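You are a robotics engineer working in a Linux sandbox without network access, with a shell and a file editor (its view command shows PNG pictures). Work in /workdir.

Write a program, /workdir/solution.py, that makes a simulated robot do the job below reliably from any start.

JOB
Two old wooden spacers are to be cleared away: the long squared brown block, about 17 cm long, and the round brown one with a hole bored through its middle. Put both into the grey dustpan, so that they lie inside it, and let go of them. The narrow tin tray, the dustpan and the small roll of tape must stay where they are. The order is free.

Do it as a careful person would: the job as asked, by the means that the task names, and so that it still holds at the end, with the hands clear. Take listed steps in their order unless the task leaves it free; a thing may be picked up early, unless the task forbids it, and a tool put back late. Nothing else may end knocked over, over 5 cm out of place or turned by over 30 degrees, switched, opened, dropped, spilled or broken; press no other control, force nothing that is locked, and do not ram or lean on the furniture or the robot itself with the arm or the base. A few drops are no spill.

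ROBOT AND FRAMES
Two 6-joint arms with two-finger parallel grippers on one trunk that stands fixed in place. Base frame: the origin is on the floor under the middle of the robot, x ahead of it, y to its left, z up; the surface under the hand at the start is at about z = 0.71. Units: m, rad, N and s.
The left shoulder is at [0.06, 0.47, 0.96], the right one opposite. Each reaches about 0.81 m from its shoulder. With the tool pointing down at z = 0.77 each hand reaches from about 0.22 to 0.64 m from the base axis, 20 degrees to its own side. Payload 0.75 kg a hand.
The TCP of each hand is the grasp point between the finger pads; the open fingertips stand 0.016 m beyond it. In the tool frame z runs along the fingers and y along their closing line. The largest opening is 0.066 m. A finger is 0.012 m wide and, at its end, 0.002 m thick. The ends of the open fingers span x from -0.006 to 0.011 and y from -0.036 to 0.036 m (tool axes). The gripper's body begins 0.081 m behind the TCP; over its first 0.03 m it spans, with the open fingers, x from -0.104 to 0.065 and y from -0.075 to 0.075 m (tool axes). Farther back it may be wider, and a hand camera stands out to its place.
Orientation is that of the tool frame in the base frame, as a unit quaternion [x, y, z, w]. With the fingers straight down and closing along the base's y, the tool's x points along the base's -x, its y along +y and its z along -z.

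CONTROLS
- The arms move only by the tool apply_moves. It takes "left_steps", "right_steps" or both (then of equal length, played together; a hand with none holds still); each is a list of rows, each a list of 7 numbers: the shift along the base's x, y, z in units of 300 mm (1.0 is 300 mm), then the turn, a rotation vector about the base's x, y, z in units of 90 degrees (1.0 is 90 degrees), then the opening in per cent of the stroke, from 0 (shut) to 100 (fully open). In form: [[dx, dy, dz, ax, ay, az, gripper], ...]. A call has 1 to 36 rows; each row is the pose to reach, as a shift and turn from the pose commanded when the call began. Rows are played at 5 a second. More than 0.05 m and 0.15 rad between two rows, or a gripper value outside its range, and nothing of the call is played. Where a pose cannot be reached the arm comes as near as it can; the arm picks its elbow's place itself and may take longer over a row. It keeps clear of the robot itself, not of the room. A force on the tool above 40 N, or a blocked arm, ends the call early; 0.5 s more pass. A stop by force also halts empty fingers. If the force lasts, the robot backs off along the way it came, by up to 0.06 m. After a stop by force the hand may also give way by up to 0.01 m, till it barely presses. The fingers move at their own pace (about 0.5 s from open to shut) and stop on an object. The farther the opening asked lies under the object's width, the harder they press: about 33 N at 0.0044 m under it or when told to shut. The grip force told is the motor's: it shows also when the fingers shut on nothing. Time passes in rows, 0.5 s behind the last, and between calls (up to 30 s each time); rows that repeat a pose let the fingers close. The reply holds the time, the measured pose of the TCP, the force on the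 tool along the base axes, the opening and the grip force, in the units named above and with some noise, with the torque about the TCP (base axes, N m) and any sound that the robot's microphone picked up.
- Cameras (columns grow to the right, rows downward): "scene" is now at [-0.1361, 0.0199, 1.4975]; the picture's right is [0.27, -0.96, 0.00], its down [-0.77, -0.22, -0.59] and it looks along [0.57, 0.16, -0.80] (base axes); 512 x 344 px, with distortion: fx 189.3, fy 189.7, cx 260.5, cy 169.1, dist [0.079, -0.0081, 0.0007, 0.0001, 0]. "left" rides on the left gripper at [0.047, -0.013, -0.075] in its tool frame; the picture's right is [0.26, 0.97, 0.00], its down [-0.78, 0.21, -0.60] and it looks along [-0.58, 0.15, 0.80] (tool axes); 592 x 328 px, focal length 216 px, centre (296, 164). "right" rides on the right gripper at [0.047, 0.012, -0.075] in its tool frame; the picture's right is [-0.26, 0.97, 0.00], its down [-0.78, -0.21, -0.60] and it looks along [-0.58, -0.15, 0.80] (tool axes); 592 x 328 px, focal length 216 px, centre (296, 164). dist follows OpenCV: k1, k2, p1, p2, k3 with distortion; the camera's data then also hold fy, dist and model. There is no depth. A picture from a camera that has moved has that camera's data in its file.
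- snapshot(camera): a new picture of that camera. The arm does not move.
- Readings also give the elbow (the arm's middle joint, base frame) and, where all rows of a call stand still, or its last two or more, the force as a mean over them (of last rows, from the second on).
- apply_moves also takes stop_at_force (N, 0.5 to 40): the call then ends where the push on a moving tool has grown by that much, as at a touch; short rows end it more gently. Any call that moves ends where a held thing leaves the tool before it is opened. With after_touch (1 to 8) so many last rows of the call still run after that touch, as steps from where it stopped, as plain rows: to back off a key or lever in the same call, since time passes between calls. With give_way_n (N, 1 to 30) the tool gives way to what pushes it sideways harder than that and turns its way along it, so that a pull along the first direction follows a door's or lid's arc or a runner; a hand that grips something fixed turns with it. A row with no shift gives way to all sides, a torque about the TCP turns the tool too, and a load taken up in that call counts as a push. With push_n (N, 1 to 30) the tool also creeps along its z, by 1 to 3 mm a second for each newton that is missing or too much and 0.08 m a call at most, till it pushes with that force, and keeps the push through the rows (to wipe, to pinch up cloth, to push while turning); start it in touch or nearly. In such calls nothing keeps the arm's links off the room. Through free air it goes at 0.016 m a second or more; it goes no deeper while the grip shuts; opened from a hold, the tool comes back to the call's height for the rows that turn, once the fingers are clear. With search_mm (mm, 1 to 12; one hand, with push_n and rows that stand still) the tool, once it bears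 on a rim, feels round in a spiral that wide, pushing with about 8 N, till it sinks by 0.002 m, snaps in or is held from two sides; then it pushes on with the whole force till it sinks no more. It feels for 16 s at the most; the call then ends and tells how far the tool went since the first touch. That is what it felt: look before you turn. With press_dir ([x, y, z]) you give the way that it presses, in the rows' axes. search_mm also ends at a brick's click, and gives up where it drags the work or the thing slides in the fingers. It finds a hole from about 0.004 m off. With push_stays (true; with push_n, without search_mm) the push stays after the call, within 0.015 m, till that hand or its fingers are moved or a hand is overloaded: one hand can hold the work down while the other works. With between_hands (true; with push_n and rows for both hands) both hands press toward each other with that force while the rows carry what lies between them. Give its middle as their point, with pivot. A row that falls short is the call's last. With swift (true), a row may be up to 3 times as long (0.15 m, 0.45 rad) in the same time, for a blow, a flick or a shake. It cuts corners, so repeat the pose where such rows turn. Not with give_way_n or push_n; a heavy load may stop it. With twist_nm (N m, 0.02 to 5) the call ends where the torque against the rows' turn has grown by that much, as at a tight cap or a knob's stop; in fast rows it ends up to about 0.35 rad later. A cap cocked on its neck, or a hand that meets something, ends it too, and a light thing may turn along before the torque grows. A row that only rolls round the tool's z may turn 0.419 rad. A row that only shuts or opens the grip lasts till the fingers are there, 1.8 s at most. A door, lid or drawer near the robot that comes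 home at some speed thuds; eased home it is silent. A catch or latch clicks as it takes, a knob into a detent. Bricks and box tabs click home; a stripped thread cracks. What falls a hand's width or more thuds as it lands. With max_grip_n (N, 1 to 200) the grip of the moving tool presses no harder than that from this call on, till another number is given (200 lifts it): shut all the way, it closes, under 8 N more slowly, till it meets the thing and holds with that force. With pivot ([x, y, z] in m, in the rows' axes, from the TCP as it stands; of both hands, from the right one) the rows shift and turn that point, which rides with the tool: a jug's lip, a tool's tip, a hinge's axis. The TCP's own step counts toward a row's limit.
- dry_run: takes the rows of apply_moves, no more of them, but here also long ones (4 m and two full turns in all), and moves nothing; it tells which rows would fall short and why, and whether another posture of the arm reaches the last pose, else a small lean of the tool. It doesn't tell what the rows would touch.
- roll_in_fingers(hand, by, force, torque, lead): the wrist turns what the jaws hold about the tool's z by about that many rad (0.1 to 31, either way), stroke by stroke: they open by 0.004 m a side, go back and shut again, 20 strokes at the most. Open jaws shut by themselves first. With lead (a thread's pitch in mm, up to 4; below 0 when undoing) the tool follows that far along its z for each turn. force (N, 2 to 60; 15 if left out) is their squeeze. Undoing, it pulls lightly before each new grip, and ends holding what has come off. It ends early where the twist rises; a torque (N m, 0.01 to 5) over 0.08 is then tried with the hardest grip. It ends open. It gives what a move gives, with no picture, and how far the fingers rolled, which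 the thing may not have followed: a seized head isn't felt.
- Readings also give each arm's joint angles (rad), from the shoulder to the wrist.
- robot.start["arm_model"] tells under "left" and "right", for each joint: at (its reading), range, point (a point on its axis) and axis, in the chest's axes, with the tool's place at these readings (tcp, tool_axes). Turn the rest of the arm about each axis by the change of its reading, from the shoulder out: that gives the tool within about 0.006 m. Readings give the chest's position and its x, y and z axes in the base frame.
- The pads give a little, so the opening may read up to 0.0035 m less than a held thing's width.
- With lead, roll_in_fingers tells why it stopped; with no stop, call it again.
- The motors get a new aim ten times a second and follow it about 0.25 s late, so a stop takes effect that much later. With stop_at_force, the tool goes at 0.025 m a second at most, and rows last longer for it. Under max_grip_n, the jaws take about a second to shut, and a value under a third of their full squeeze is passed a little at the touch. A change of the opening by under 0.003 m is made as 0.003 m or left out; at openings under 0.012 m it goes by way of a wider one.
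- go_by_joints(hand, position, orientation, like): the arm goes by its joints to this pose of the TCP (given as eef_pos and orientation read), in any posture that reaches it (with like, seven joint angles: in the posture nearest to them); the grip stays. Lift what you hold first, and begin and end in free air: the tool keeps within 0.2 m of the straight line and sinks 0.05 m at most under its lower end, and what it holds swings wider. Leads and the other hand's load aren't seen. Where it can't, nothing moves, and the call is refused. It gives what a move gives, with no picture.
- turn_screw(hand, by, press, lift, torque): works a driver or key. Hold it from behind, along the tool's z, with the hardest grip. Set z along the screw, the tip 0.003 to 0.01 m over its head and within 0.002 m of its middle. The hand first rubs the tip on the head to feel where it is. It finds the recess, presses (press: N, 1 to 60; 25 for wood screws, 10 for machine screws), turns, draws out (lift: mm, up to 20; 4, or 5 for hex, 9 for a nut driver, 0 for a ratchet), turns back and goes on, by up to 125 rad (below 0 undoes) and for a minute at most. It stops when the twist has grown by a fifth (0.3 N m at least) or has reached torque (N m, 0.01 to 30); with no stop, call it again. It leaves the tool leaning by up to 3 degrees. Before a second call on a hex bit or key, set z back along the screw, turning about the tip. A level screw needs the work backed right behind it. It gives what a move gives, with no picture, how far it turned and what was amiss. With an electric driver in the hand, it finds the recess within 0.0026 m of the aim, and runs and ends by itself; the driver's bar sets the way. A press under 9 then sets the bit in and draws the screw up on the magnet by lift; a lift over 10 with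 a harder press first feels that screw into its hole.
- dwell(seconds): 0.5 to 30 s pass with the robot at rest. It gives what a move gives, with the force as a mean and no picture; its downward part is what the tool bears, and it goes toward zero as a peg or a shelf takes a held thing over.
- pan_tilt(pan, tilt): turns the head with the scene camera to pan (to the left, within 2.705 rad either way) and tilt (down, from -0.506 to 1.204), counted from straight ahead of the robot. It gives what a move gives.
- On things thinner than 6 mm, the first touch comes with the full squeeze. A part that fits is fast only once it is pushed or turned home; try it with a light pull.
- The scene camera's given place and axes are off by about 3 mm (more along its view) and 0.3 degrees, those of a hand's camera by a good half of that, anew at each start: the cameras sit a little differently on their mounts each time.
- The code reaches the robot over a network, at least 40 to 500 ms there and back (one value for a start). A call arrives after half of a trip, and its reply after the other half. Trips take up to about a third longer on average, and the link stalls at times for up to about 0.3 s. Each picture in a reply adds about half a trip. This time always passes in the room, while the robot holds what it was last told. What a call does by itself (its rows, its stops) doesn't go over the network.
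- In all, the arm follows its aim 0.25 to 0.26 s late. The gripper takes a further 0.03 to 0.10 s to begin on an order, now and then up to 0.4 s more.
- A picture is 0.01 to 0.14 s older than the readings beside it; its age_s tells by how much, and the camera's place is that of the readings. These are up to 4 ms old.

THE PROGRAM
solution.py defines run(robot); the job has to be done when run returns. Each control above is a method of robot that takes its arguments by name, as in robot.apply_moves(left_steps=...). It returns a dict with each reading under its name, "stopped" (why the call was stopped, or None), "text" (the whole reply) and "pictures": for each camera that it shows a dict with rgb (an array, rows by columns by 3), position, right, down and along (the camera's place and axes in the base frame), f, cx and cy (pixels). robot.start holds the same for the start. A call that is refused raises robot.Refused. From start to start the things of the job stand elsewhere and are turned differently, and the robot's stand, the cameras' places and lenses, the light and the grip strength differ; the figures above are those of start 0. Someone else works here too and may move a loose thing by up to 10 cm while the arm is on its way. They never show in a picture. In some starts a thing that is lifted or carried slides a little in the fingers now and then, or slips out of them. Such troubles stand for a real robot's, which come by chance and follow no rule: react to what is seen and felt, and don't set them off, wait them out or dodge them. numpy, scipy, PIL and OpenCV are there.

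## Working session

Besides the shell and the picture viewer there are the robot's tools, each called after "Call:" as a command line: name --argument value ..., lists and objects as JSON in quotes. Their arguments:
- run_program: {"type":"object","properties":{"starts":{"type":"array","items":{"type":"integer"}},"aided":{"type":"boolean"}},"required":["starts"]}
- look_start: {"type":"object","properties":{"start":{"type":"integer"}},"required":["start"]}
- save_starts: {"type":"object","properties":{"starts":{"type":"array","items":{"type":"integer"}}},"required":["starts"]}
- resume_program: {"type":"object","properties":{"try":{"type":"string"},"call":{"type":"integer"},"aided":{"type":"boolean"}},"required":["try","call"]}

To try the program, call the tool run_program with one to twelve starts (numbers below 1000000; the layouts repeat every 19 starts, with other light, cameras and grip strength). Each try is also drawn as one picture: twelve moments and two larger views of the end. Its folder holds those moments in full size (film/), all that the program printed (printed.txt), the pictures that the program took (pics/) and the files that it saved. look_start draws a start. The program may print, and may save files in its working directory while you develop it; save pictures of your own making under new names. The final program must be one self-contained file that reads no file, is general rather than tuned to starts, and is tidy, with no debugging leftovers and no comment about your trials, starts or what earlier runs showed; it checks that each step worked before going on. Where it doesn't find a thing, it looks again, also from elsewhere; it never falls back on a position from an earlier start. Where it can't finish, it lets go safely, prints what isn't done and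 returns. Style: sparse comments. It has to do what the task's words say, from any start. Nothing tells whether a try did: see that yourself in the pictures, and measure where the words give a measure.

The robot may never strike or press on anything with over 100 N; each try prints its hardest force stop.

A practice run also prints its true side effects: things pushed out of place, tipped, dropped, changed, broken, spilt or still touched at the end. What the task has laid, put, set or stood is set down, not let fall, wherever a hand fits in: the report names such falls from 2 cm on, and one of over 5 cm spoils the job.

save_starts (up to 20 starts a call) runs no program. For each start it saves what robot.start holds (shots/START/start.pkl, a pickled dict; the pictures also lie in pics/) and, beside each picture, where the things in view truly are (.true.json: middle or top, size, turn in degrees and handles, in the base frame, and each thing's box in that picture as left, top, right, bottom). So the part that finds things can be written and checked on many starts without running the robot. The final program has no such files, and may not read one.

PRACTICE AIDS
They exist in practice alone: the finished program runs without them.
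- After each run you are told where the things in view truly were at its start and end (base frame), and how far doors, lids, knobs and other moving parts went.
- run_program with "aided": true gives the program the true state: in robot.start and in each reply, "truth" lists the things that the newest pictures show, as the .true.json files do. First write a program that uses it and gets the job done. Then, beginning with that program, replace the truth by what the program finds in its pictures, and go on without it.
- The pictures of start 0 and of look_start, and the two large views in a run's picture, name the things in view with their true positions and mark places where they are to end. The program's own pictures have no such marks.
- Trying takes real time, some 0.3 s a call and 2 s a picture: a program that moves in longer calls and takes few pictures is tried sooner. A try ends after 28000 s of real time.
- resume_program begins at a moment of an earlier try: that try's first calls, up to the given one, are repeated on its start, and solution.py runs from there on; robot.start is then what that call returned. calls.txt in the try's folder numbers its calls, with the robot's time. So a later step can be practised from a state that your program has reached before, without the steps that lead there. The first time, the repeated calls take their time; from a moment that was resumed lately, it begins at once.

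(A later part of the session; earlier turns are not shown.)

```bash
cd /workdir && cat src/e_move.py
```

```text
# ---------------------------------------------------------------- moving

class Trouble(Exception):
    """A step did not work out."""


class Arm:
    """One arm. told is the pose read, skew the tilt that the reading misses, load the form it holds."""

    def __init__(self, robot, hand):
        self.robot, self.hand, self.shoulder = robot, hand, SHOULDERS[hand]
        self.jaws, self.skew, self.load, self.reach = MAX_OPENING, np.zeros(3), None, FULL_REACH
        self.read(robot.start)

    def read(self, reply):
        position, self.force, self.elbow = (np.array(reply[f"{self.hand}_{k}"]) for k in ("eef_pos", "force", "elbow"))
        self.told = Pose(position, Rotation.from_quat(reply[f"{self.hand}_orientation"]).as_matrix())
        self.opening = reply[f"{self.hand}_opening"]

    @property
    def pose(self):
        return self.told.moved(0, self.skew)

    @property
    def wrist(self):
        return self.told([0, 0, -HAND_LENGTH]) - self.shoulder

    @property
    def hinge(self):
        return unit(np.cross(self.wrist, UP))

    @property
    def moment(self):
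        """What lifts the arm about the shoulder: the joint's friction, and any touch from below."""
        return np.cross(self.wrist, self.force) @ self.hinge

    def play(self, poses, **options):
        """Moves through the poses, counted from the pose read, so that the lag drops out. False after a stop."""
        base = self.told
        poses = [pose for a, b in zip([base] + poses, poses) for pose in a.steps_to(b, 0.048, 0.145)]
        for k in range(0, len(poses), 36):
            part = poses[k:k + 36]
            rows = [[*shift / 0.3, *spin / (np.pi / 2), 100 * self.jaws / MAX_OPENING]
                    for shift, spin in map(base.to, part)]
            try:
                reply = self.robot.apply_moves(**{f"{self.hand}_steps": np.array(rows).tolist()}, **options)
            except self.robot.Refused as refusal:
                print(refusal)
                return False
            self.read(reply)
            base = part[-1]
            if self.load and self.opening < 0.6 * self.load.width:
                name, self.load = self.load.name, None
                raise Trouble(f"the {name} has slipped out")
            if reply["stopped"]:
                # Near full stretch the elbow's friction reads as a large force: lean rather than stretch.
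                self.reach = max(min(self.reach, np.linalg.norm(self.wrist)) - 0.012, 0.545)
                return False
        return True

    def reachable(self, pose, spare=0.0):
        """The pose, leaning outward as far as is needed to bring the wrist within reach."""
        axis = unit(np.cross(pose.p - self.shoulder, UP))
        for _ in range(30):
            if posture(self.hand, pose.p, pose.R)[0] < self.reach - spare:
                break
            pose = pose.moved(0, 0.01 * axis)
        return pose

    def set_jaws(self, opening):
        self.jaws = opening
        self.play([self.told] * 4)

    def travel(self, goal, bulk=np.zeros((0, 3))):
        self.skew, height = np.zeros(3), min(self.told.p[2], goal.p[2])
        for _ in range(3):
            if self.play([self.reachable(pose, 0.016) for pose in route(self.hand, self.told, goal, bulk)]):
                return
            self.rise(UP, height)
        raise Trouble(f"the {self.hand} arm is held back")

    def nudge(self, goal):
        """A short straight move. It begins by taking up the play that friction leaves in the shoulder."""
        goal = self.reachable(self.told.moved(*self.pose.to(goal)))
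        before, after = (posture(self.hand, pose.p, pose.R)[1][1] for pose in (self.told, goal))
        play = np.clip((self.moment - np.array([MOMENT_DOWN, MOMENT_UP])) / STIFFNESS, [-0.045, 0], [0, 0.045])
        spin = self.hinge * play[int(after > before)] * min(1, abs(after - before) / 0.012)
        taut = Pose(self.shoulder - turn(spin) @ self.shoulder, turn(spin))
        self.play([taut @ pose for pose in [self.told, *self.told.steps_to(goal, 0.01, 0.05), goal]])

    def settle(self, goal, way):
        """Gets onto the line through the goal along the way."""
        for _ in range(3):
            miss = goal.p - self.pose.p
            miss -= way * (miss @ way)
            if np.linalg.norm(miss) < 0.0025 and np.linalg.norm(self.pose.to(goal)[1]) < 0.1:
                return
            self.nudge(Pose(self.pose.p + miss, goal.R))

    def advance(self, goal, way):
        """Goes down the way to the goal in steps until something holds the tool back. Gives what is left."""
        left = (goal.p - self.pose.p) @ way
        for _ in range(14):
            if left < 0.002:
                break
            step = left / max(1, round(left / 0.011))
            self.nudge(goal.moved(-way * (left - step)))
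            before, left = left, (goal.p - self.pose.p) @ way
            if self.moment > MOMENT_TOUCH and before - left < 0.6 * step:
                break
        return left

    def rise(self, way, height):
        goal = self.pose.moved(way * (height - self.pose.p[2]) / way[2])
        for _ in range(3):
            if self.pose.p[2] < height - 0.006:
                self.nudge(goal)

    def lower(self):
        """Feels its way down until the hand or its load rests."""
        for _ in range(12):
            height, taut = self.told.p[2], self.moment > MOMENT_DOWN
            self.play([self.told] * 10, push_n=4, press_dir=[0, 0, -1])
            if taut and height - self.told.p[2] < 0.003:
                return
        raise Trouble("nothing was felt under the hand")

    def drag(self, tool, shift):
        """Sets the shut fingertips on top of a thing and slides it along."""
        self.set_jaws(0)
        self.settle(tool, UP)
        self.advance(tool.moved(UP * 0.006), -UP)
        self.lower()
        self.play(self.told.steps_to(self.told.moved(shift), 0.002, 1), push_n=4, press_dir=[0, 0, -1])
        self.rise(UP, self.pose.p[2] + 0.02)

    def let_go(self, opening):
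        self.load, self.reach = None, FULL_REACH
        self.set_jaws(opening)
        self.rise(-self.pose.R[:, 2], min(self.pose.p[2] + 0.05, BENCH + 0.12))
        self.rise(UP, BENCH + 0.15)

    def park(self, place=PARK):
        goal = Pose(place * [1, np.sign(self.shoulder[1]), 1], DOWN)
        if np.linalg.norm(goal.p - self.told.p) > 0.06:
            self.travel(goal)

    def look(self, scale=1.0):
        view = View(self.robot.snapshot(camera=self.hand)["pictures"][self.hand], scale)
        view.move(self.pose @ self.told.inv())
        for side in (-1, 1):
            view.hide(self.pose(finger_points(self.opening, side)), 5)
        return view

    def hide_in(self, view):
        wrist, bulk = self.wrist + self.shoulder, box((0.07, 0.07, 0.07))
        rail = grid((-0.03, 0.065), (-0.075, 0.075), (-0.075, -0.12))
        body = grid((-0.105, 0.03), (-0.025, 0.025), (-0.09, -0.2))
        for points in (finger_points(self.opening, -1), finger_points(self.opening, 1), np.r_[rail, body]):
            view.hide(self.pose(points), 1)
        for a, b in ((wrist, self.elbow), (self.elbow, self.shoulder)):
            view.hide(np.r_[a + bulk, b + bulk], 2)

    def level_by(self, landmark):
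        """Takes the tilt of something that stands level for skew. Gives the change to all that was seen with it."""
        before, skew = self.pose, self.skew + np.cross(landmark.R[:, 2], UP)
        if np.linalg.norm(skew) < MAX_SKEW:
            self.skew = skew
        return self.pose @ before.inv()
```

```bash
cd /workdir && cat src/f_job.py
```

```text
# ---------------------------------------------------------------- the job

def sight(view, shape, guess, pivot, slack, shifts, spins):
    """Finds a shape in a hand camera's picture, starting from the best of the shifts and spins of the guess."""
    _, start = max((best_shift(view, shape, guess.moved(0, spin), shifts, 5) for spin in spins), key=itemgetter(0))
    return fit(view, shape, start, slack, (14, 10, 7, 5, 4, 4), prior=guess, pivot=pivot, tolerance=2.5)


def span(half, step=0.003):
    return step * np.arange(-round(half / step), round(half / step) + 1)


def attempt(step, *args):
    try:
        step(*args)
    except Trouble as trouble:
        print(trouble)
        return False
    return True


def off_centre(view, block):
    """How far the block lies off the middle line of the tray, as a shift. Zero if it is not in the tray."""
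    view.hide(block.corners, 2)
    guess = Pose.level(*block.pose.p[:2], block.corners[:, 2].min() + 0.016, block.pose.yaw)
    tray = sight(view, TRAY_SHAPE, guess, guess.p, (0.04, 0.03, 0.002, 0.01, 0.01, 0.15),
                 grid(span(0.054, 0.006), span(0.027), [0]) @ guess.R.T, span(0.15, 0.05)[:, None] * UP)
    across = tray.pose.R[:, 1]
    return across * ((block.pose.p - tray.pose.p) @ across) * (tray.quality > 0.65)


class Job:
    def __init__(self, robot):
        self.robot = robot
        self.arms = {hand: Arm(robot, hand) for hand in HANDS}
        self.forms = {name: forms[0] for name, forms in FORMS.items()}
        self.hints = {name: [] for name in FORMS}
        self.pan, self.things, self.pan_home, self.bare = None, {}, None, None

    def head_view(self):
        return View(self.robot.snapshot(camera="scene")["pictures"]["scene"])

    def top_views(self):
        for pan, tilt in HEAD_POSES:
            self.robot.pan_tilt(pan=pan, tilt=tilt)
            yield TopView(self.head_view())
        for arm in self.arms.values():
            arm.park(LOOKOUT)
            self.robot.pan_tilt(pan=0.5 * np.sign(arm.shoulder[1]), tilt=0.9)
            views = self.head_view(), arm.look(0.5)
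            arm.park()
            yield from map(TopView, views)

    def survey(self):
        for arm in self.arms.values():
            arm.park()
        self.pan, self.things, self.bare = None, {}, None
        for top in self.top_views():
            for name, form in self.forms.items():
                if name not in self.things and (pose := top.find_wood(form, self.hints[name])):
                    self.things[name] = Thing(form, pose)
            for thing in self.things.values():
                top.view.hide(thing.corners, 1)
            if self.pan is None and (found := top.find_pan(self.pan_home)):
                self.pan, self.bare, self.pan_home = Pan(found.pose), top.bare(0.07), self.pan_home or found.pose
            if self.pan and len(self.things) == len(FORMS):
                return self.refit_in_pan(top.view)
        raise Trouble("not everything is in sight")

    def refit_in_pan(self, view):
        view.unhide()
        self.pan.hide_near_walls(view)
        for thing in self.things.values():
            if self.pan.outside(thing.pose.p) < 0:
                start = thing.pose.moved(UP * PAN_SHEET)
                thing.pose = fit(view, thing.form.shape, start, FLAT_SLACK, (3, 2, 2), tolerance=1.0).pose

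    def locate(self, arm, thing, closely):
        """The thing as the hand's camera shows it. From afar, the other ways it could lie or lean are tried too."""
        name, view, fits = thing.form.name, arm.look(), []
        forms, leans, search = ([thing.form], [], 0.015) if closely else (FORMS[name], LEANS[name], 0.03)
        oblong = name == "block"
        shifts = grid(span(search * (1 + oblong)), span(search), [0]) @ turn(UP * thing.pose.yaw).T
        slack = (0.02, 0.02, 0.008, 0.06, 0.06, 0.1 if oblong else 1e-4)
        for form, lean in itertools.product(forms, [np.zeros(3), *leans]):
            guess = thing.pose.moved(0, thing.pose.R @ lean)
            guess.p[2] += thing.corners[:, 2].min() - guess(form.shape.corners)[:, 2].min()
            spins = span((0.24 if lean.any() else 0.08) * oblong, 0.08)[:, None] * UP
            found = sight(view, form.shape, guess, arm.pose.p, slack, shifts, spins)
            found.quality *= evenness(view, form, found.pose)
            doubt = ((found.pose.p[2] - guess.p[2]) / 0.015) ** 2 + (form is not thing.form) + 1.5 * lean.any()
            fits.append((found.quality - 0.1 * doubt, form, found))
        _, form, found = max(fits, key=itemgetter(0))
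        if found.quality < 0.55 or found.seen < 0.25:
            self.hints[name].append((thing.pose.p, -0.2))
            raise Trouble(f"the {name} is not where it was seen")
        self.forms[name], self.hints[name] = form, [(found.pose.p, 0.2)]
        if form is not thing.form:
            raise Trouble(f"the {name} lies on its other side")
        change = arm.level_by(found.pose)
        view.move(change)
        return Thing(form, change @ found.pose), view

    def grasp(self, arm, thing, grip):
        """Shuts the fingers on the thing and gives the grip that came of it."""
        def tool(back):
            return thing.pose @ grip.tool @ Pose.level(0, 0, -back)

        form = thing.form
        arm.jaws = form.opening
        arm.travel(tool(0.13))
        arm.nudge(tool(0.09))
        thing, view = self.locate(arm, thing, closely=False)
        offset = off_centre(view, thing) if form.name == "block" else np.zeros(3)
        arm.nudge(tool(0.06))
        arm.nudge(tool(0.038))
        thing, _ = self.locate(arm, thing, closely=True)
        if np.linalg.norm(offset) + form.opening / 2 > TRAY[1] / 2 - 0.007:
            top = thing.pose(UP * form.size[2] / 2) + 0.008 * unit(offset)
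            arm.drag(Pose(top - FINGERTIP * tool(0).R[:, 2], tool(0).R), -offset)
            raise Trouble("the block left no room for a finger and was drawn off the tray's wall")
        way = tool(0).R[:, 2]
        arm.settle(tool(0), way)
        if arm.advance(tool(0), way) > 0.008:
            raise Trouble(f"the fingers did not get down to the {form.name}")
        arm.set_jaws(0)
        if not form.fits(arm.opening):
            self.forms[form.name] = next((other for other in FORMS[form.name] if other.fits(arm.opening)), form)
            raise Trouble(f"the fingers did not get round the {form.name}")
        arm.load, arm.reach = form, form.reach
        held = thing.pose.inv() @ arm.pose
        held.p[1] = grip.tool.p[1]
        return replace(grip, tool=held)

    def check_grip(self, arm, grip):
        """The grip as it now is: the load may have slid or turned in the fingers."""
        view = arm.look()
        view.move(arm.pose.inv())
        round_one = arm.load.name == "wheel"
        found = sight(view, arm.load.shape, grip.tool.inv(), np.zeros(3),
                      (0.006, 0.004, 0.008, 0.12, 0.12, 1e-4) if round_one else (0.008, 0.0015, 0.008, 0.02, 0.12, 0.02),
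                      grid(span(0.012), [0], span(0.015) + 0.012), grid(span(0.12 * round_one, 0.12), span(0.24, 0.08), [0]))
        return replace(grip, tool=found.pose.inv()) if found.quality > 0.55 else grip

    def check_aim(self, arm, grip):
        """The grip as the head camera sees it, which also is to see the dustpan where it was."""
        view, load = self.head_view(), Thing(arm.load, arm.pose @ grip.tool.inv())
        for name, thing in self.things.items():
            if name != load.form.name:
                view.hide(thing.corners, 1)
        _, start = best_shift(view, load.form.shape, load.pose, grid(span(0.021), span(0.021), [0]), 1.5)
        slack = (0.012, 0.012, 0.002, 0.03, 0.03, 0.04 if load.form.name == "block" else 1e-4)
        found = fit(view, load.form.shape, start, slack, (3, 2, 2, 2), prior=load.pose, tolerance=1.0)
        arm.hide_in(view)
        view.hide(load.corners, 2)
        pan = TopView(view).find_pan(self.pan.pose)
        if pan and np.abs(pan.pose(PAN_SHAPE.corners) - self.pan.pose(PAN_SHAPE.corners)).max() > 0.02:
            raise Trouble("the dustpan is not where it was seen")
        return replace(grip, tool=found.pose.inv() @ arm.pose) if found.quality > 0.35 else grip

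    def hover(self, arm, grip, spots):
        """Brings the load over the best of the spots. Gives the grip and that spot."""
        for there in (False, True, True):
            grip = self.check_grip(arm, grip)
            bulk = grip.tool.inv()(arm.load.shape.corners)
            _, goal = spots.best(arm.hand, grip, arm.pose if there else None)
            if goal is None:
                raise Trouble(f"no place for the {arm.load.name} is within reach")
            above = (goal @ grip.tool).moved(spots.slide + UP * CARRY)
            shift, spin = arm.pose.to(above)
            if there and np.linalg.norm(shift[:2]) < 0.035 and np.linalg.norm(spin) < 0.3:
                break
            arm.rise(UP, arm.pose.p[2] + BENCH + CARRY - arm.pose(bulk)[:, 2].min())
            arm.travel(above, bulk)
        return grip, goal

    def place(self, arm, grip, spots):
        for _ in range(3):
            arm.rise(UP, arm.pose.p[2] + BENCH + CARRY - (arm.pose @ grip.tool.inv())(arm.load.shape.corners)[:, 2].min())
            grip, goal = self.hover(arm, grip, spots)
            arm.nudge((goal @ grip.tool).moved(spots.slide + UP * 0.068))
            tool = goal @ (self.check_aim(arm, grip) if spots.in_pan else grip).tool
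            arm.settle(tool.moved(spots.slide), UP)
            if all(arm.advance(tool.moved(shift), -UP) < 0.006 for shift in (spots.slide + UP * 0.036, UP * 0.02)):
                arm.settle(tool, UP)
                arm.lower()
                if arm.pose.p[2] < tool.p[2] + 0.015:
                    self.hints[arm.load.name], arm.load = [(goal.p, 0.2)], None
                    return
        raise Trouble(f"the {arm.load.name} met something on its way down")

    def carry_out(self, move):
        arm, source = self.arms[move.hand], move.thing.pose
        try:
            grip = self.grasp(arm, move.thing, move.grip)
            if not attempt(self.place, arm, grip, move.spots) and arm.load:
                self.place(arm, grip, Spots(arm.load, Pose.level(*source.p[:2], BENCH, source.yaw), np.zeros((1, 3)),
                                            move.spots.obstacles, False))
        finally:
            if arm.load:
                attempt(arm.lower)
            arm.let_go(move.thing.form.opening)

    def left_to_do(self):
        return [name for name in FORMS if not (self.pan and name in self.things and self.pan.holds(self.things[name]))]

    def work(self):
        for moves_left in range(MAX_MOVES, -1, -1):
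            if not attempt(self.survey):
                continue
            if not (self.left_to_do() and moves_left):
                return
            move = plan_next(self.pan, self.things["block"], self.things["wheel"], self.bare)
            if move.hand is None:
                return print("nothing more is within reach")
            attempt(self.carry_out, move)


def run(robot):
    job = Job(robot)
    job.work()
    undone = job.left_to_do()
    print(f"Not done: not seen in the dustpan: {', '.join(undone)}." if undone else "Both lie in the dustpan.")
```

```bash
cd /workdir && cat replay.py dbg.py && ls runs | tail -20 && python3 replay.py 19.7 -v 2>&1 | head -120
```

```text
"""replay.py RUN [-v]: re-runs the try's own solution on its log, drawing every fit."""
import sys,pickle,glob,types,numpy as np,cv2
from dev import tile,tr,tpose,draw
np.set_printoptions(precision=1,suppress=True,linewidth=220)
def load(run):
    a,_,b=str(run).partition('.');d=glob.glob(f'/workdir/runs/{int(a):03d}_start{b or "*"}')[0]
    src=open(d+'/solution.py').read().split('# ======== development only')[0]
    m=types.ModuleType('m');sys.modules['m']=m;exec(compile(src,'m','exec'),m.__dict__)
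    return d,m,pickle.load(open(d+'/log.pkl','rb'))
def I(v): return ','.join('%d'%round(x) for x in v)
def near(r,p):
    T=[t for t in r.get('truth',[]) if 'wood' in t['name']]
    if not T: return ''
    t=min(T,key=lambda t:np.linalg.norm(t['centre']-p))
    return '| %s y%d t%d'%(I((t['centre']-p)*1000),t['yaw'],t['tilt'])
class End(BaseException): pass
def replay(run,verbose=True,quiet=False):
    d,m,(start,log)=load(run)
    class R:
        class Refused(Exception): pass
        def __init__(s): s.start=start;s.i=0
        def __getattr__(s,name):
            def call(**kw):
                if s.i>=len(log): raise End
                n,k,r=log[s.i];s.i+=1
                assert n==name,(s.i,n,name)
                if isinstance(r,tuple): raise R.Refused(r[1])
                return r
            return call
    robot=R();ims={};fits=[]
    def draw(view,shape,pose,col,text=''):
        k=1
        if robot.i not in ims: ims[robot.i]=[cv2.putText(view.rgb[...,::-1].astype('u1').copy(),str(robot.i),(4,16),0,.6,(0,255,255),2),0]
        im=ims[robot.i][0];ims[robot.i][1]+=1
        P,n,c=m.outline(view,shape,pose);uv=view.project(pose(P));ok=view.sample(uv)[:,5]>.99
        for (u,v),o in zip(uv,ok):
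            if abs(u)<5000 and abs(v)<5000: cv2.circle(im,(int(round(u)),int(round(v))),1 if view.dist is None else 0,col if o else (0,0,255),-1)
        cv2.putText(im,text,(4,16+14*ims[robot.i][1]),0,.45,(0,255,255),1)
    sight=m.sight
    def sight2(view,shape,guess,tool,*a,**k):
        f=sight(view,shape,guess,tool,*a,**k);s,w=guess.to(f.pose)
        name='tray' if shape is getattr(m,'TRAY_SHAPE',0) else 'wheel' if len(shape.corners)>20 else 'block'
        fits.append((robot.i,name,f,guess))
        if not quiet and (sys._getframe(1).f_locals.get('lean',np.zeros(1)).any()==False or f.quality>.9): print('   #%d sight %s q %.2f seen %.2f'%(robot.i,name,f.quality,f.seen),I(s*1000),'rot',I(np.degrees(w)),'rel',I((f.pose.p-tool)*1000))
        if not sys._getframe(1).f_locals.get('lean',np.zeros(1)).any() or f.quality>.9: draw(view,shape,f.pose,(0,255,0),'%s %.2f %.2f'%(name,f.quality,f.seen));return f
    m.sight=sight2
    fp,fw=m.TopView.find_pan,m.TopView.find_wood
    def fp2(s,*a,**k):
        f=fp(s,*a,**k)
        if not quiet: print('   #%d scene pan'%robot.i,f and '%s %d q%.2f s%.2f'%(I(f.pose.p[:2]*1000),np.degrees(f.pose.yaw),f.quality,f.seen))
        draw(s.view,m.PAN_SHAPE,f.pose if f else m.Pose.level(9,9,0),(0,255,0),'pan %.2f'%f.quality if f else 'no pan');return f
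    def fw2(s,forms,*a,**k):
        f0=f=fw(s,forms,*a,**k)
        if isinstance(forms,list): form,pose=(f[0],f[1].pose) if f else (forms[0],None)
        else: form,pose=forms,f
        q=pose and m.fit(s.view,form.shape,pose,m.FLAT_SLACK,(2,),tolerance=1.0).quality*s.wood(s.view.at(pose(form.face))).mean()
        if not quiet: print('   #%d scene'%robot.i,form.name,pose and '%s %d q%.2f w%.3f'%(I(pose.p*1000),np.degrees(pose.yaw),q,form.width))
        if pose: draw(s.view,form.shape,pose,(255,255,0),'%s %.2f'%(form.name,q))
        return f0
    m.TopView.find_pan,m.TopView.find_wood=fp2,fw2
    play=m.Arm.play
    def play2(s,poses,*a,**k):
        b=s.told;st=[f.f_code.co_name for f in frames()]
        try: return play(s,poses,*a,**k)
        finally:
            r=log[robot.i-1][2];h=s.hand
            if verbose: print('#%d'%robot.i,h[0],'/'.join(st[:2][::-1]),'at',I(s.told.p*1000),'cmd',I((poses[-1].p-b.p)*1000),'got',I((s.told.p-b.p)*1000),'F',I(r[h+'_force']),'M %.1f'%getattr(s,'moment',0),'op %.1f'%(1000*s.opening),'r %.3f'%m.posture(h,s.told.p,s.told.R)[0],near(r,s.told.p),(r['stopped'] or '')[:70])
    def frames():
        f=sys._getframe(2)
        while f and f.f_code.co_filename=='m': yield f;f=f.f_back
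    m.Arm.play=play2
    pn=m.plan_next
    def pn2(pan,*a,**k):
        mv=pn(pan,*a,**k)
        if not quiet:
            import t4;print('   PLAN',t4.show(mv,pan))
        return mv
    m.plan_next=pn2
    ca=m.Job.check_aim
    def ca2(s,arm,grip):
        g=ca(s,arm,grip)
        if not quiet: print('   #%d aim'%robot.i,'same' if g is grip else I(((arm.pose@g.tool.inv()).p-(arm.pose@grip.tool.inv()).p)*1000))
        return g
    m.Job.check_aim=ca2
    try: m.run(robot)
    except End: print('log ended')
    return [v[0] for v in ims.values()],fits
if __name__=='__main__':
    ims,_=replay(sys.argv[1],'-v' in sys.argv)
    cv2.imwrite('/workdir/pics/a.png',tile(ims[:12],3))
    if len(ims)>12: cv2.imwrite('/workdir/pics/b.png',tile(ims[12:24],3))


# ======== development only
import pickle, traceback, time as _time
_run = run
class _Proxy:
    def __init__(s, robot):
        s.robot = robot; s.start = robot.start; s.log = []; s.Refused = robot.Refused
    def __getattr__(s, name):
        def call(**kw):
            try:
                r = getattr(s.robot, name)(**kw)
            except s.robot.Refused as e:
                s.log.append((name, kw, ('refused', str(e)))); raise
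            s.log.append((name, kw, r)); return r
        return call
def run(robot):
    p = _Proxy(robot); t0 = _time.process_time()
    try:
        _run(p)
    except BaseException:
        print(traceback.format_exc())
    print('calls', len(p.log), 'cpu %.0f' % (_time.process_time() - t0), 't', [r['t'] for _, _, r in p.log if isinstance(r, dict) and 't' in r][-1:])
    pickle.dump((robot.start, p.log), open('log.pkl', 'wb'))
015_start109
015_start110
015_start111
016_start3
017_start1
017_start2
017_start4
017_start6
017_start7
017_start8
018_start1
018_start2
018_start4
018_start6
018_start7
019_start1
019_start2
019_start4
019_start6
019_start7
   #2 scene block 452,-362,737 -1 q0.82 w0.035
   #2 scene wheel 339,311,742 0 q1.00 w0.043
   #2 scene pan 513,-9 3 q0.79 s1.00
   PLAN block r c=7.6 tilt -30 off [-0.008  0.   ] lean 8 reach 0.496>0.534 bend 1.4>0.5 roll 0.2>-2.0 at [ 0.045 -0.074]
#3 r grasp/travel at 504,-368,860 cmd 250,154,-153 got 245,150,-153 F -22,-4,0 M 1.5 op 51.7 r 0.556 | -58,8,-129 y-86 t90 
#4 r grasp/nudge at 490,-364,826 cmd -16,5,-34 got -14,5,-33 F 7,1,4 M 1.6 op 51.7 r 0.542 | -44,3,-95 y-86 t90 
   #5 sight block q 0.58 seen 0.72 -10,7,-1 rot 0,0,-5 rel -48,8,-90
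#6 r let_go/set_jaws at 490,-364,825 cmd 0,0,0 got 0,0,-1 F 4,1,2 M 1.1 op 51.7 r 0.542 | -44,3,-94 y-86 t90 
#7 r rise/nudge at 489,-363,853 cmd 2,0,46 got -1,1,27 F 0,0,-9 M -5.0 op 51.7 r 0.547 | -43,2,-122 y-86 t90 
#8 r rise/nudge at 492,-364,863 cmd 1,-1,7 got 3,-1,10 F 25,4,-3 M -3.6 op 51.7 r 0.546 | -46,3,-132 y-86 t90 
Traceback (most recent call last):
  File "/workdir/replay.py", line 89, in <module>
    ims,_=replay(sys.argv[1],'-v' in sys.argv)
          ~~~~~~^^^^^^^^^^^^^^^^^^^^^^^^^^^^^^
  File "/workdir/replay.py", line 85, in replay
    try: m.run(robot)
         ~~~~~^^^^^^^
  File "m", line 1063, in run
  File "m", line 1058, in work
  File "m", line 857, in attempt
  File "m", line 1037, in carry_out
  File "m", line 955, in grasp
  File "m", line 932, in locate
AttributeError: 'NoneType' object has no attribute 'quality'
```

```bash
cd /workdir && diff src_v2/f_job.py src/f_job.py | head -150
```

```text
6c6
<     _, start = max((best_shift(view, shape, guess.moved(0, spin), shifts, 5) for spin in spins), key=lambda s: s[0])
---
>     _, start = max((best_shift(view, shape, guess.moved(0, spin), shifts, 5) for spin in spins), key=itemgetter(0))
22a23,32
> def off_centre(view, block):
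>     """How far the block lies off the middle line of the tray, as a shift. Zero if it is not in the tray."""
>     view.hide(block.corners, 2)
>     guess = Pose.level(*block.pose.p[:2], block.corners[:, 2].min() + 0.016, block.pose.yaw)
>     tray = sight(view, TRAY_SHAPE, guess, guess.p, (0.04, 0.03, 0.002, 0.01, 0.01, 0.15),
>                  grid(span(0.054, 0.006), span(0.027), [0]) @ guess.R.T, span(0.15, 0.05)[:, None] * UP)
>     across = tray.pose.R[:, 1]
>     return across * ((block.pose.p - tray.pose.p) @ across) * (tray.quality > 0.65)
> 
> 
27,28c37,39
<         self.forms = dict(FORMS)
<         self.pan, self.things, self.first_seen, self.bare = None, {}, {}, None
---
>         self.forms = {name: forms[0] for name, forms in FORMS.items()}
>         self.hints = {name: [] for name in FORMS}
>         self.pan, self.things, self.pan_home, self.bare = None, {}, None, None
36a48,53
>         for arm in self.arms.values():
>             arm.park(LOOKOUT)
>             self.robot.pan_tilt(pan=0.5 * np.sign(arm.shoulder[1]), tilt=0.9)
>             views = self.head_view(), arm.look(0.5)
>             arm.park()
>             yield from map(TopView, views)
43,46c60,62
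<             for name in FORMS:
<                 if name not in self.things and (found := top.find_wood(self.forms[name])):
<                     self.things[name] = Thing(found[0], found[1].pose)
<                     self.first_seen.setdefault(name, found[1].pose)
---
>             for name, form in self.forms.items():
>                 if name not in self.things and (pose := top.find_wood(form, self.hints[name])):
>                     self.things[name] = Thing(form, pose)
49,51c65,66
<             if self.pan is None and (found := top.find_pan(self.first_seen.get("pan"))):
<                 self.pan, self.bare = Pan(found.pose), top.bare(0.07)
<                 self.first_seen.setdefault("pan", found.pose)
---
>             if self.pan is None and (found := top.find_pan(self.pan_home)):
>                 self.pan, self.bare, self.pan_home = Pan(found.pose), top.bare(0.07), self.pan_home or found.pose
64,67c79,84
<     def locate(self, arm, thing, forms, search):
<         view, fits = arm.look(), []
<         oblong = thing.form.name == "block"
<         shifts = grid(span(search * (1 + oblong)), span(search), [0]) @ thing.pose.R.T
---
>     def locate(self, arm, thing, closely):
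>         """The thing as the hand's camera shows it. From afar, the other ways it could lie or lean are tried too."""
>         name, view, fits = thing.form.name, arm.look(), []
>         forms, leans, search = ([thing.form], [], 0.015) if closely else (FORMS[name], LEANS[name], 0.03)
>         oblong = name == "block"
>         shifts = grid(span(search * (1 + oblong)), span(search), [0]) @ turn(UP * thing.pose.yaw).T
69,71c86,90
<         for form in forms:
<             guess = thing.pose.moved(UP * (form.size[2] - thing.form.size[2]) / 2)
<             found = sight(view, form.shape, guess, arm.pose.p, slack, shifts, span(0.08 * oblong, 0.08)[:, None] * UP)
---
>         for form, lean in itertools.product(forms, [np.zeros(3), *leans]):
>             guess = thing.pose.moved(0, thing.pose.R @ lean)
>             guess.p[2] += thing.corners[:, 2].min() - guess(form.shape.corners)[:, 2].min()
>             spins = span((0.24 if lean.any() else 0.08) * oblong, 0.08)[:, None] * UP
>             found = sight(view, form.shape, guess, arm.pose.p, slack, shifts, spins)
73,75c92,94
<             fits.append((found.quality - 0.1 * ((found.pose.p[2] - guess.p[2]) / 0.015) ** 2 + 0.1 * (form is thing.form),
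<                          form, found))
<         _, form, found = max(fits, key=lambda f: f[0])
---
>             doubt = ((found.pose.p[2] - guess.p[2]) / 0.015) ** 2 + (form is not thing.form) + 1.5 * lean.any()
>             fits.append((found.quality - 0.1 * doubt, form, found))
>         _, form, found = max(fits, key=itemgetter(0))
77c96,98
<             raise Trouble(f"the {form.name} is not where it was seen")
---
>             self.hints[name].append((thing.pose.p, -0.2))
>             raise Trouble(f"the {name} is not where it was seen")
>         self.forms[name], self.hints[name] = form, [(found.pose.p, 0.2)]
79,81c100,103
<             self.forms[form.name] = [form]
<             raise Trouble(f"the {form.name} lies on its other side")
<         return Thing(form, arm.level_by(found.pose) @ found.pose)
---
>             raise Trouble(f"the {name} lies on its other side")
>         change = arm.level_by(found.pose)
>         view.move(change)
>         return Thing(form, change @ found.pose), view
89c111
<         arm.jaws = grip.opening
---
>         arm.jaws = form.opening
92c114,115
<         thing = self.locate(arm, thing, self.forms[form.name], 0.03)
---
>         thing, view = self.locate(arm, thing, closely=False)
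>         offset = off_centre(view, thing) if form.name == "block" else np.zeros(3)
95,96c118,122
<         thing = self.locate(arm, thing, [form], 0.015)
<         self.forms = dict(FORMS)
---
>         thing, _ = self.locate(arm, thing, closely=True)
>         if np.linalg.norm(offset) + form.opening / 2 > TRAY[1] / 2 - 0.007:
>             top = thing.pose(UP * form.size[2] / 2) + 0.008 * unit(offset)
>             arm.drag(Pose(top - FINGERTIP * tool(0).R[:, 2], tool(0).R), -offset)
>             raise Trouble("the block left no room for a finger and was drawn off the tray's wall")
99,104c125,129
<         deep = arm.advance(tool(0), way) < 0.008
<         if deep:
<             arm.set_jaws(0)
<         if not (deep and form.fits(arm.opening)):
<             if form.name == "block":
<                 self.draw_off_wall(arm, thing, grip)
---
>         if arm.advance(tool(0), way) > 0.008:
>             raise Trouble(f"the fingers did not get down to the {form.name}")
>         arm.set_jaws(0)
>         if not form.fits(arm.opening):
>             self.forms[form.name] = next((other for other in FORMS[form.name] if other.fits(arm.opening)), form)
111,122d135
<     def draw_off_wall(self, arm, thing, grip):
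<         """A block against the tray's wall is taken above the rim and drawn toward where it first lay."""
<         across = thing.pose.R[:, 1]
<         shift = np.clip((self.first_seen["block"].p - thing.pose.p) @ across, -0.025, 0.025)
<         for back in (0.016, 0.02, 0.024) if abs(shift) > 0.006 else ():
<             arm.set_jaws(grip.opening)
<             arm.nudge(thing.pose @ grip.tool @ Pose.level(0, 0, -back))
<             arm.set_jaws(0)
<             if thing.form.fits(arm.opening):
<                 arm.settle(arm.pose.moved(across * shift), UP)
<                 return
< 
176c189
<                     arm.load = None
---
>                     self.hints[arm.load.name], arm.load = [(goal.p, 0.2)], None
190c203
<             arm.let_go(move.grip.opening)
---
>             arm.let_go(move.thing.form.opening)
```

```bash
cd /workdir && sed -i 's/f.quality,f.seen));return f$/f.quality,f.seen))\n        return f/' replay.py && python3 replay.py 19.7 -v 2>&1 | head -90
```

```text
   #2 scene block 452,-362,737 -1 q0.82 w0.035
   #2 scene wheel 339,311,742 0 q1.00 w0.043
   #2 scene pan 513,-9 3 q0.79 s1.00
   PLAN block r c=7.6 tilt -30 off [-0.008  0.   ] lean 8 reach 0.496>0.534 bend 1.4>0.5 roll 0.2>-2.0 at [ 0.045 -0.074]
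#3 r grasp/travel at 504,-368,860 cmd 250,154,-153 got 245,150,-153 F -22,-4,0 M 1.5 op 51.7 r 0.556 | -58,8,-129 y-86 t90 
#4 r grasp/nudge at 490,-364,826 cmd -16,5,-34 got -14,5,-33 F 7,1,4 M 1.6 op 51.7 r 0.542 | -44,3,-95 y-86 t90 
   #5 sight block q 0.58 seen 0.72 -10,7,-1 rot 0,0,-5 rel -48,8,-90
   #5 sight block q 1.00 seen 0.65 -5,10,-4 rot 0,0,-5 rel -43,12,-101
#6 r let_go/set_jaws at 490,-364,825 cmd 0,0,0 got 0,0,-1 F 4,1,2 M 1.1 op 51.7 r 0.542 | -44,3,-94 y-86 t90 
#7 r rise/nudge at 489,-363,853 cmd 2,0,46 got -1,1,27 F 0,0,-9 M -5.0 op 51.7 r 0.547 | -43,2,-122 y-86 t90 
#8 r rise/nudge at 492,-364,863 cmd 1,-1,7 got 3,-1,10 F 25,4,-3 M -3.6 op 51.7 r 0.546 | -46,3,-132 y-86 t90 
the block lies on its other side
#9 r park/travel at 254,-518,1016 cmd -242,-156,137 got -238,-154,154 F 12,-1,2 M -2.7 op 51.7 r 0.322 | 192,157,-285 y-86 t90 
   #11 scene block 451,-366,729 -2 q0.74 w0.050
   #11 scene wheel 339,311,742 0 q1.00 w0.043
   #11 scene pan 513,-9 3 q0.79 s1.00
   PLAN block r c=10.2 tilt -20 off [-0.007  0.   ] lean 12 reach 0.464>0.546 bend 1.1>0.6 roll 0.2>-2.3 at [ 0.045 -0.069]
#12 r grasp/travel at 484,-370,865 cmd 234,149,-151 got 230,148,-152 F -18,-4,0 M 1.6 op 60.7 r 0.509 | -38,9,-134 y-86 t90 
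#13 r grasp/nudge at 477,-368,832 cmd -10,3,-37 got -7,2,-33 F 3,1,5 M 2.3 op 60.7 r 0.498 | -31,8,-101 y-86 t90 
   #14 sight block q 0.47 seen 0.65 -14,14,11 rot 1,1,-1 rel -41,16,-84
   #14 sight block q 1.00 seen 0.66 -3,15,-3 rot 1,0,-5 rel -29,17,-105
   #14 sight tray q 0.93 seen 0.49 6,-6,0 rot 0,0,5 rel 6,-6,0
#15 r grasp/nudge at 461,-355,797 cmd -16,14,-36 got -17,14,-35 F 3,0,5 M 2.3 op 60.7 r 0.480 | -15,-6,-66 y-86 t90 
#16 r grasp/nudge at 454,-354,776 cmd -7,1,-21 got -7,1,-21 F 3,0,5 M 2.4 op 60.7 r 0.473 | -8,-7,-45 y-86 t90 
   #17 sight block q 1.00 seen 0.78 0,-3,0 rot 0,0,0 rel -6,-2,-50
#18 r drag/set_jaws at 452,-353,774 cmd 0,0,0 got -2,1,-2 F 1,-1,3 M 1.5 op 0.0 r 0.472 | -6,-8,-43 y-86 t90 
#19 r settle/nudge at 452,-350,773 cmd 1,4,0 got 0,3,-1 F -7,-2,4 M 1.8 op 0.0 r 0.472 | -6,-11,-42 y-86 t90 
#20 r advance/nudge at 454,-348,768 cmd 1,1,-8 got 2,1,-5 F 0,0,5 M 2.4 op 0.0 r 0.472 | -8,-13,-37 y-86 t90 
#21 r advance/nudge at 452,-349,764 cmd -1,-1,-3 got -2,0,-3 F -14,-3,6 M 2.6 op 0.0 r 0.472 | -7,-12,-33 y-96 t90 
#22 r drag/lower at 453,-349,764 cmd 0,0,0 got 0,0,0 F -11,-4,9 M 4.4 op 0.0 r 0.472 | -7,-12,-33 y-98 t90 
#23 r grasp/drag at 453,-349,764 cmd 0,-6,0 got 0,0,0 F -1,3,9 M 4.2 op 0.0 r 0.472 | -7,-12,-33 y-108 t90 
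#24 r rise/nudge at 456,-352,782 cmd 7,2,38 got 3,-3,18 F 15,4,-9 M -4.5 op 0.0 r 0.472 | -10,-9,-51 y-86 t90 
#25 r let_go/set_jaws at 455,-353,783 cmd 0,0,0 got -1,-1,1 F 16,4,-7 M -3.4 op 61.4 r 0.472 | -9,-8,-52 y-86 t90 
#26 r rise/nudge at 470,-354,827 cmd 16,-3,47 got 15,-2,44 F -1,0,-8 M -3.9 op 61.4 r 0.490 | -24,-7,-96 y-86 t90 
#27 r rise/nudge at 471,-354,859 cmd 0,0,33 got 1,0,32 F 1,1,-8 M -4.2 op 61.4 r 0.496 | -25,-7,-128 y-86 t90 
the block left no room for a finger and was drawn off the tray's wall
#28 r park/travel at 260,-519,1018 cmd -221,-166,141 got -211,-164,159 F 12,-1,2 M -2.6 op 61.4 r 0.327 | 186,158,-287 y-86 t90 
   #30 scene block 451,-366,729 -2 q0.75 w0.050
   #30 scene wheel 339,311,742 0 q1.00 w0.043
   #30 scene pan 513,-9 3 q0.79 s1.00
   PLAN block r c=10.2 tilt -20 off [-0.007  0.   ] lean 12 reach 0.464>0.546 bend 1.1>0.6 roll 0.2>-2.3 at [ 0.045 -0.069]
#31 r grasp/travel at 484,-371,866 cmd 228,150,-153 got 223,148,-152 F -17,-3,0 M 1.8 op 61.4 r 0.509 | -37,10,-135 y-86 t90 
#32 r grasp/nudge at 477,-367,830 cmd -9,3,-38 got -7,3,-36 F 3,0,6 M 3.0 op 61.4 r 0.497 | -31,6,-99 y-86 t90 
   #33 sight block q 0.49 seen 0.62 -18,15,17 rot 1,1,-2 rel -43,16,-76
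   #33 sight block q 1.00 seen 0.73 -3,14,-3 rot 1,0,-5 rel -28,15,-104
   #33 sight block q 0.90 seen 0.70 -5,10,3 rot 1,3,-2 rel -30,11,-75
   #33 sight tray q 0.96 seen 0.49 6,-6,0 rot 0,0,5 rel 6,-6,0
#34 r grasp/nudge at 460,-356,797 cmd -15,12,-34 got -17,12,-34 F 4,-1,6 M 2.6 op 61.4 r 0.480 | -14,-6,-66 y-86 t90 
#35 r grasp/nudge at 455,-354,776 cmd -6,1,-21 got -5,1,-20 F 4,-1,5 M 2.4 op 61.4 r 0.473 | -9,-7,-45 y-86 t90 
   #36 sight block q 1.00 seen 0.78 0,-3,0 rot 0,0,0 rel -7,-2,-50
#37 r drag/set_jaws at 453,-354,774 cmd 0,0,0 got -2,0,-2 F -9,-3,4 M 1.8 op 0.0 r 0.473 | -7,-7,-43 y-86 t90 
#38 r settle/nudge at 453,-350,774 cmd 2,5,2 got 0,5,0 F -1,-1,3 M 1.5 op 0.0 r 0.473 | -7,-12,-43 y-86 t90 
#39 r advance/nudge at 456,-348,769 cmd 1,0,-9 got 3,1,-5 F 3,-1,6 M 2.7 op 0.0 r 0.472 | -10,-13,-38 y-86 t90 
#40 r advance/nudge at 453,-348,764 cmd -2,-1,-4 got -3,0,-5 F -7,0,5 M 2.4 op 0.0 r 0.472 | -7,-13,-33 y-88 t90 
#41 r drag/lower at 453,-348,764 cmd 0,0,0 got 0,0,0 F -4,-1,10 M 4.5 op 0.0 r 0.472 | -7,-13,-33 y-96 t90 
#42 r grasp/drag at 453,-348,764 cmd 0,-6,0 got 0,0,0 F 6,4,10 M 5.0 op 0.0 r 0.472 | -7,-13,-33 y-97 t90 
#43 r rise/nudge at 454,-352,783 cmd 7,2,39 got 1,-4,19 F 14,4,-9 M -4.4 op 0.0 r 0.471 | -8,-9,-52 y-86 t90 
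#44 r let_go/set_jaws at 453,-353,784 cmd 0,0,0 got -1,-1,0 F 11,2,-7 M -3.4 op 61.4 r 0.470 | -7,-8,-53 y-86 t90 
#45 r rise/nudge at 468,-357,826 cmd 16,-3,46 got 15,-4,43 F 0,1,-8 M -3.8 op 61.4 r 0.489 | -22,-4,-95 y-86 t90 
#46 r rise/nudge at 470,-356,860 cmd 0,0,34 got 3,0,34 F 0,1,-8 M -4.2 op 61.4 r 0.496 | -24,-5,-130 y-86 t90 
the block left no room for a finger and was drawn off the tray's wall
#47 r park/travel at 260,-519,1017 cmd -220,-164,139 got -211,-163,157 F 11,-2,2 M -2.5 op 61.4 r 0.326 | 186,158,-286 y-86 t90 
   #49 scene block 451,-366,729 -2 q0.74 w0.050
   #49 scene wheel 339,311,742 0 q1.00 w0.043
   #49 scene pan 513,-9 3 q0.79 s1.00
   PLAN block r c=10.2 tilt -20 off [-0.007  0.   ] lean 12 reach 0.464>0.546 bend 1.1>0.6 roll 0.2>-2.3 at [ 0.045 -0.069]
#50 r grasp/travel at 483,-369,865 cmd 229,151,-152 got 224,150,-153 F -17,-4,0 M 1.5 op 61.4 r 0.509 | -37,8,-134 y-86 t90 
#51 r grasp/nudge at 478,-367,831 cmd -9,1,-37 got -6,2,-34 F 3,1,6 M 2.7 op 61.4 r 0.498 | -31,6,-100 y-86 t90 
   #52 sight block q 0.39 seen 0.62 -16,14,15 rot 1,1,-1 rel -43,15,-79
   #52 sight block q 1.00 seen 0.73 -3,14,-3 rot 1,0,-5 rel -29,15,-105
   #52 sight tray q 0.94 seen 0.49 6,-6,0 rot 0,0,5 rel 6,-6,0
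#53 r grasp/nudge at 460,-356,796 cmd -16,12,-35 got -17,11,-35 F 3,-1,5 M 2.3 op 61.4 r 0.481 | -15,-5,-64 y-86 t90 
#54 r grasp/nudge at 454,-355,775 cmd -7,2,-20 got -6,1,-20 F 4,0,5 M 2.4 op 61.4 r 0.472 | -8,-6,-44 y-86 t90 
   #55 sight block q 1.00 seen 0.77 0,-3,0 rot 0,0,-1 rel -6,-2,-49
#56 r drag/set_jaws at 453,-355,773 cmd 0,0,0 got -2,0,-2 F -10,-2,4 M 1.8 op 0.0 r 0.472 | -7,-6,-42 y-86 t90 
#57 r settle/nudge at 452,-350,773 cmd 1,5,0 got 0,5,0 F -10,-3,4 M 1.8 op 0.0 r 0.473 | -7,-11,-42 y-86 t90 
#58 r advance/nudge at 453,-348,766 cmd 2,0,-8 got 1,1,-7 F -9,-2,5 M 2.2 op 0.0 r 0.473 | -7,-13,-35 y-86 t90 
#59 r drag/lower at 454,-348,764 cmd 0,0,0 got 1,0,-2 F -11,-4,9 M 4.4 op 0.0 r 0.473 | -8,-13,-33 y-99 t90 
#60 r grasp/drag at 454,-348,764 cmd 0,-6,0 got 0,0,0 F -4,1,10 M 4.9 op 0.0 r 0.473 | -8,-13,-33 y-104 t90 
#61 r rise/nudge at 457,-351,784 cmd 7,2,39 got 3,-3,20 F 16,4,-9 M -4.3 op 0.0 r 0.473 | -10,-10,-53 y-86 t90 
#62 r let_go/set_jaws at 456,-352,784 cmd 0,0,0 got -1,-1,0 F 12,3,-8 M -3.7 op 60.9 r 0.472 | -9,-9,-53 y-86 t90 
#63 r rise/nudge at 472,-353,827 cmd 16,-3,46 got 16,-1,43 F -1,2,-7 M -3.6 op 60.9 r 0.491 | -25,-8,-96 y-86 t90 
#64 r rise/nudge at 473,-354,860 cmd 0,0,33 got 2,-1,33 F 4,2,-8 M -4.5 op 60.9 r 0.497 | -26,-7,-129 y-86 t90 
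the block left no room for a finger and was drawn off the tray's wall
#65 r park/travel at 260,-519,1018 cmd -223,-166,140 got -214,-164,158 F 12,-1,3 M -2.4 op 60.9 r 0.327 | 187,158,-287 y-86 t90 
   #67 scene block 451,-366,729 -2 q0.73 w0.050
   #67 scene wheel 339,311,742 0 q1.00 w0.043
   #67 scene pan 513,-9 3 q0.80 s1.00
   PLAN block r c=10.2 tilt -20 off [-0.007  0.   ] lean 12 reach 0.464>0.546 bend 1.1>0.6 roll 0.2>-2.3 at [ 0.045 -0.069]
#68 r grasp/travel at 483,-370,864 cmd 229,150,-153 got 224,149,-153 F -18,-5,0 M 1.6 op 60.9 r 0.509 | -36,9,-133 y-86 t90 
```

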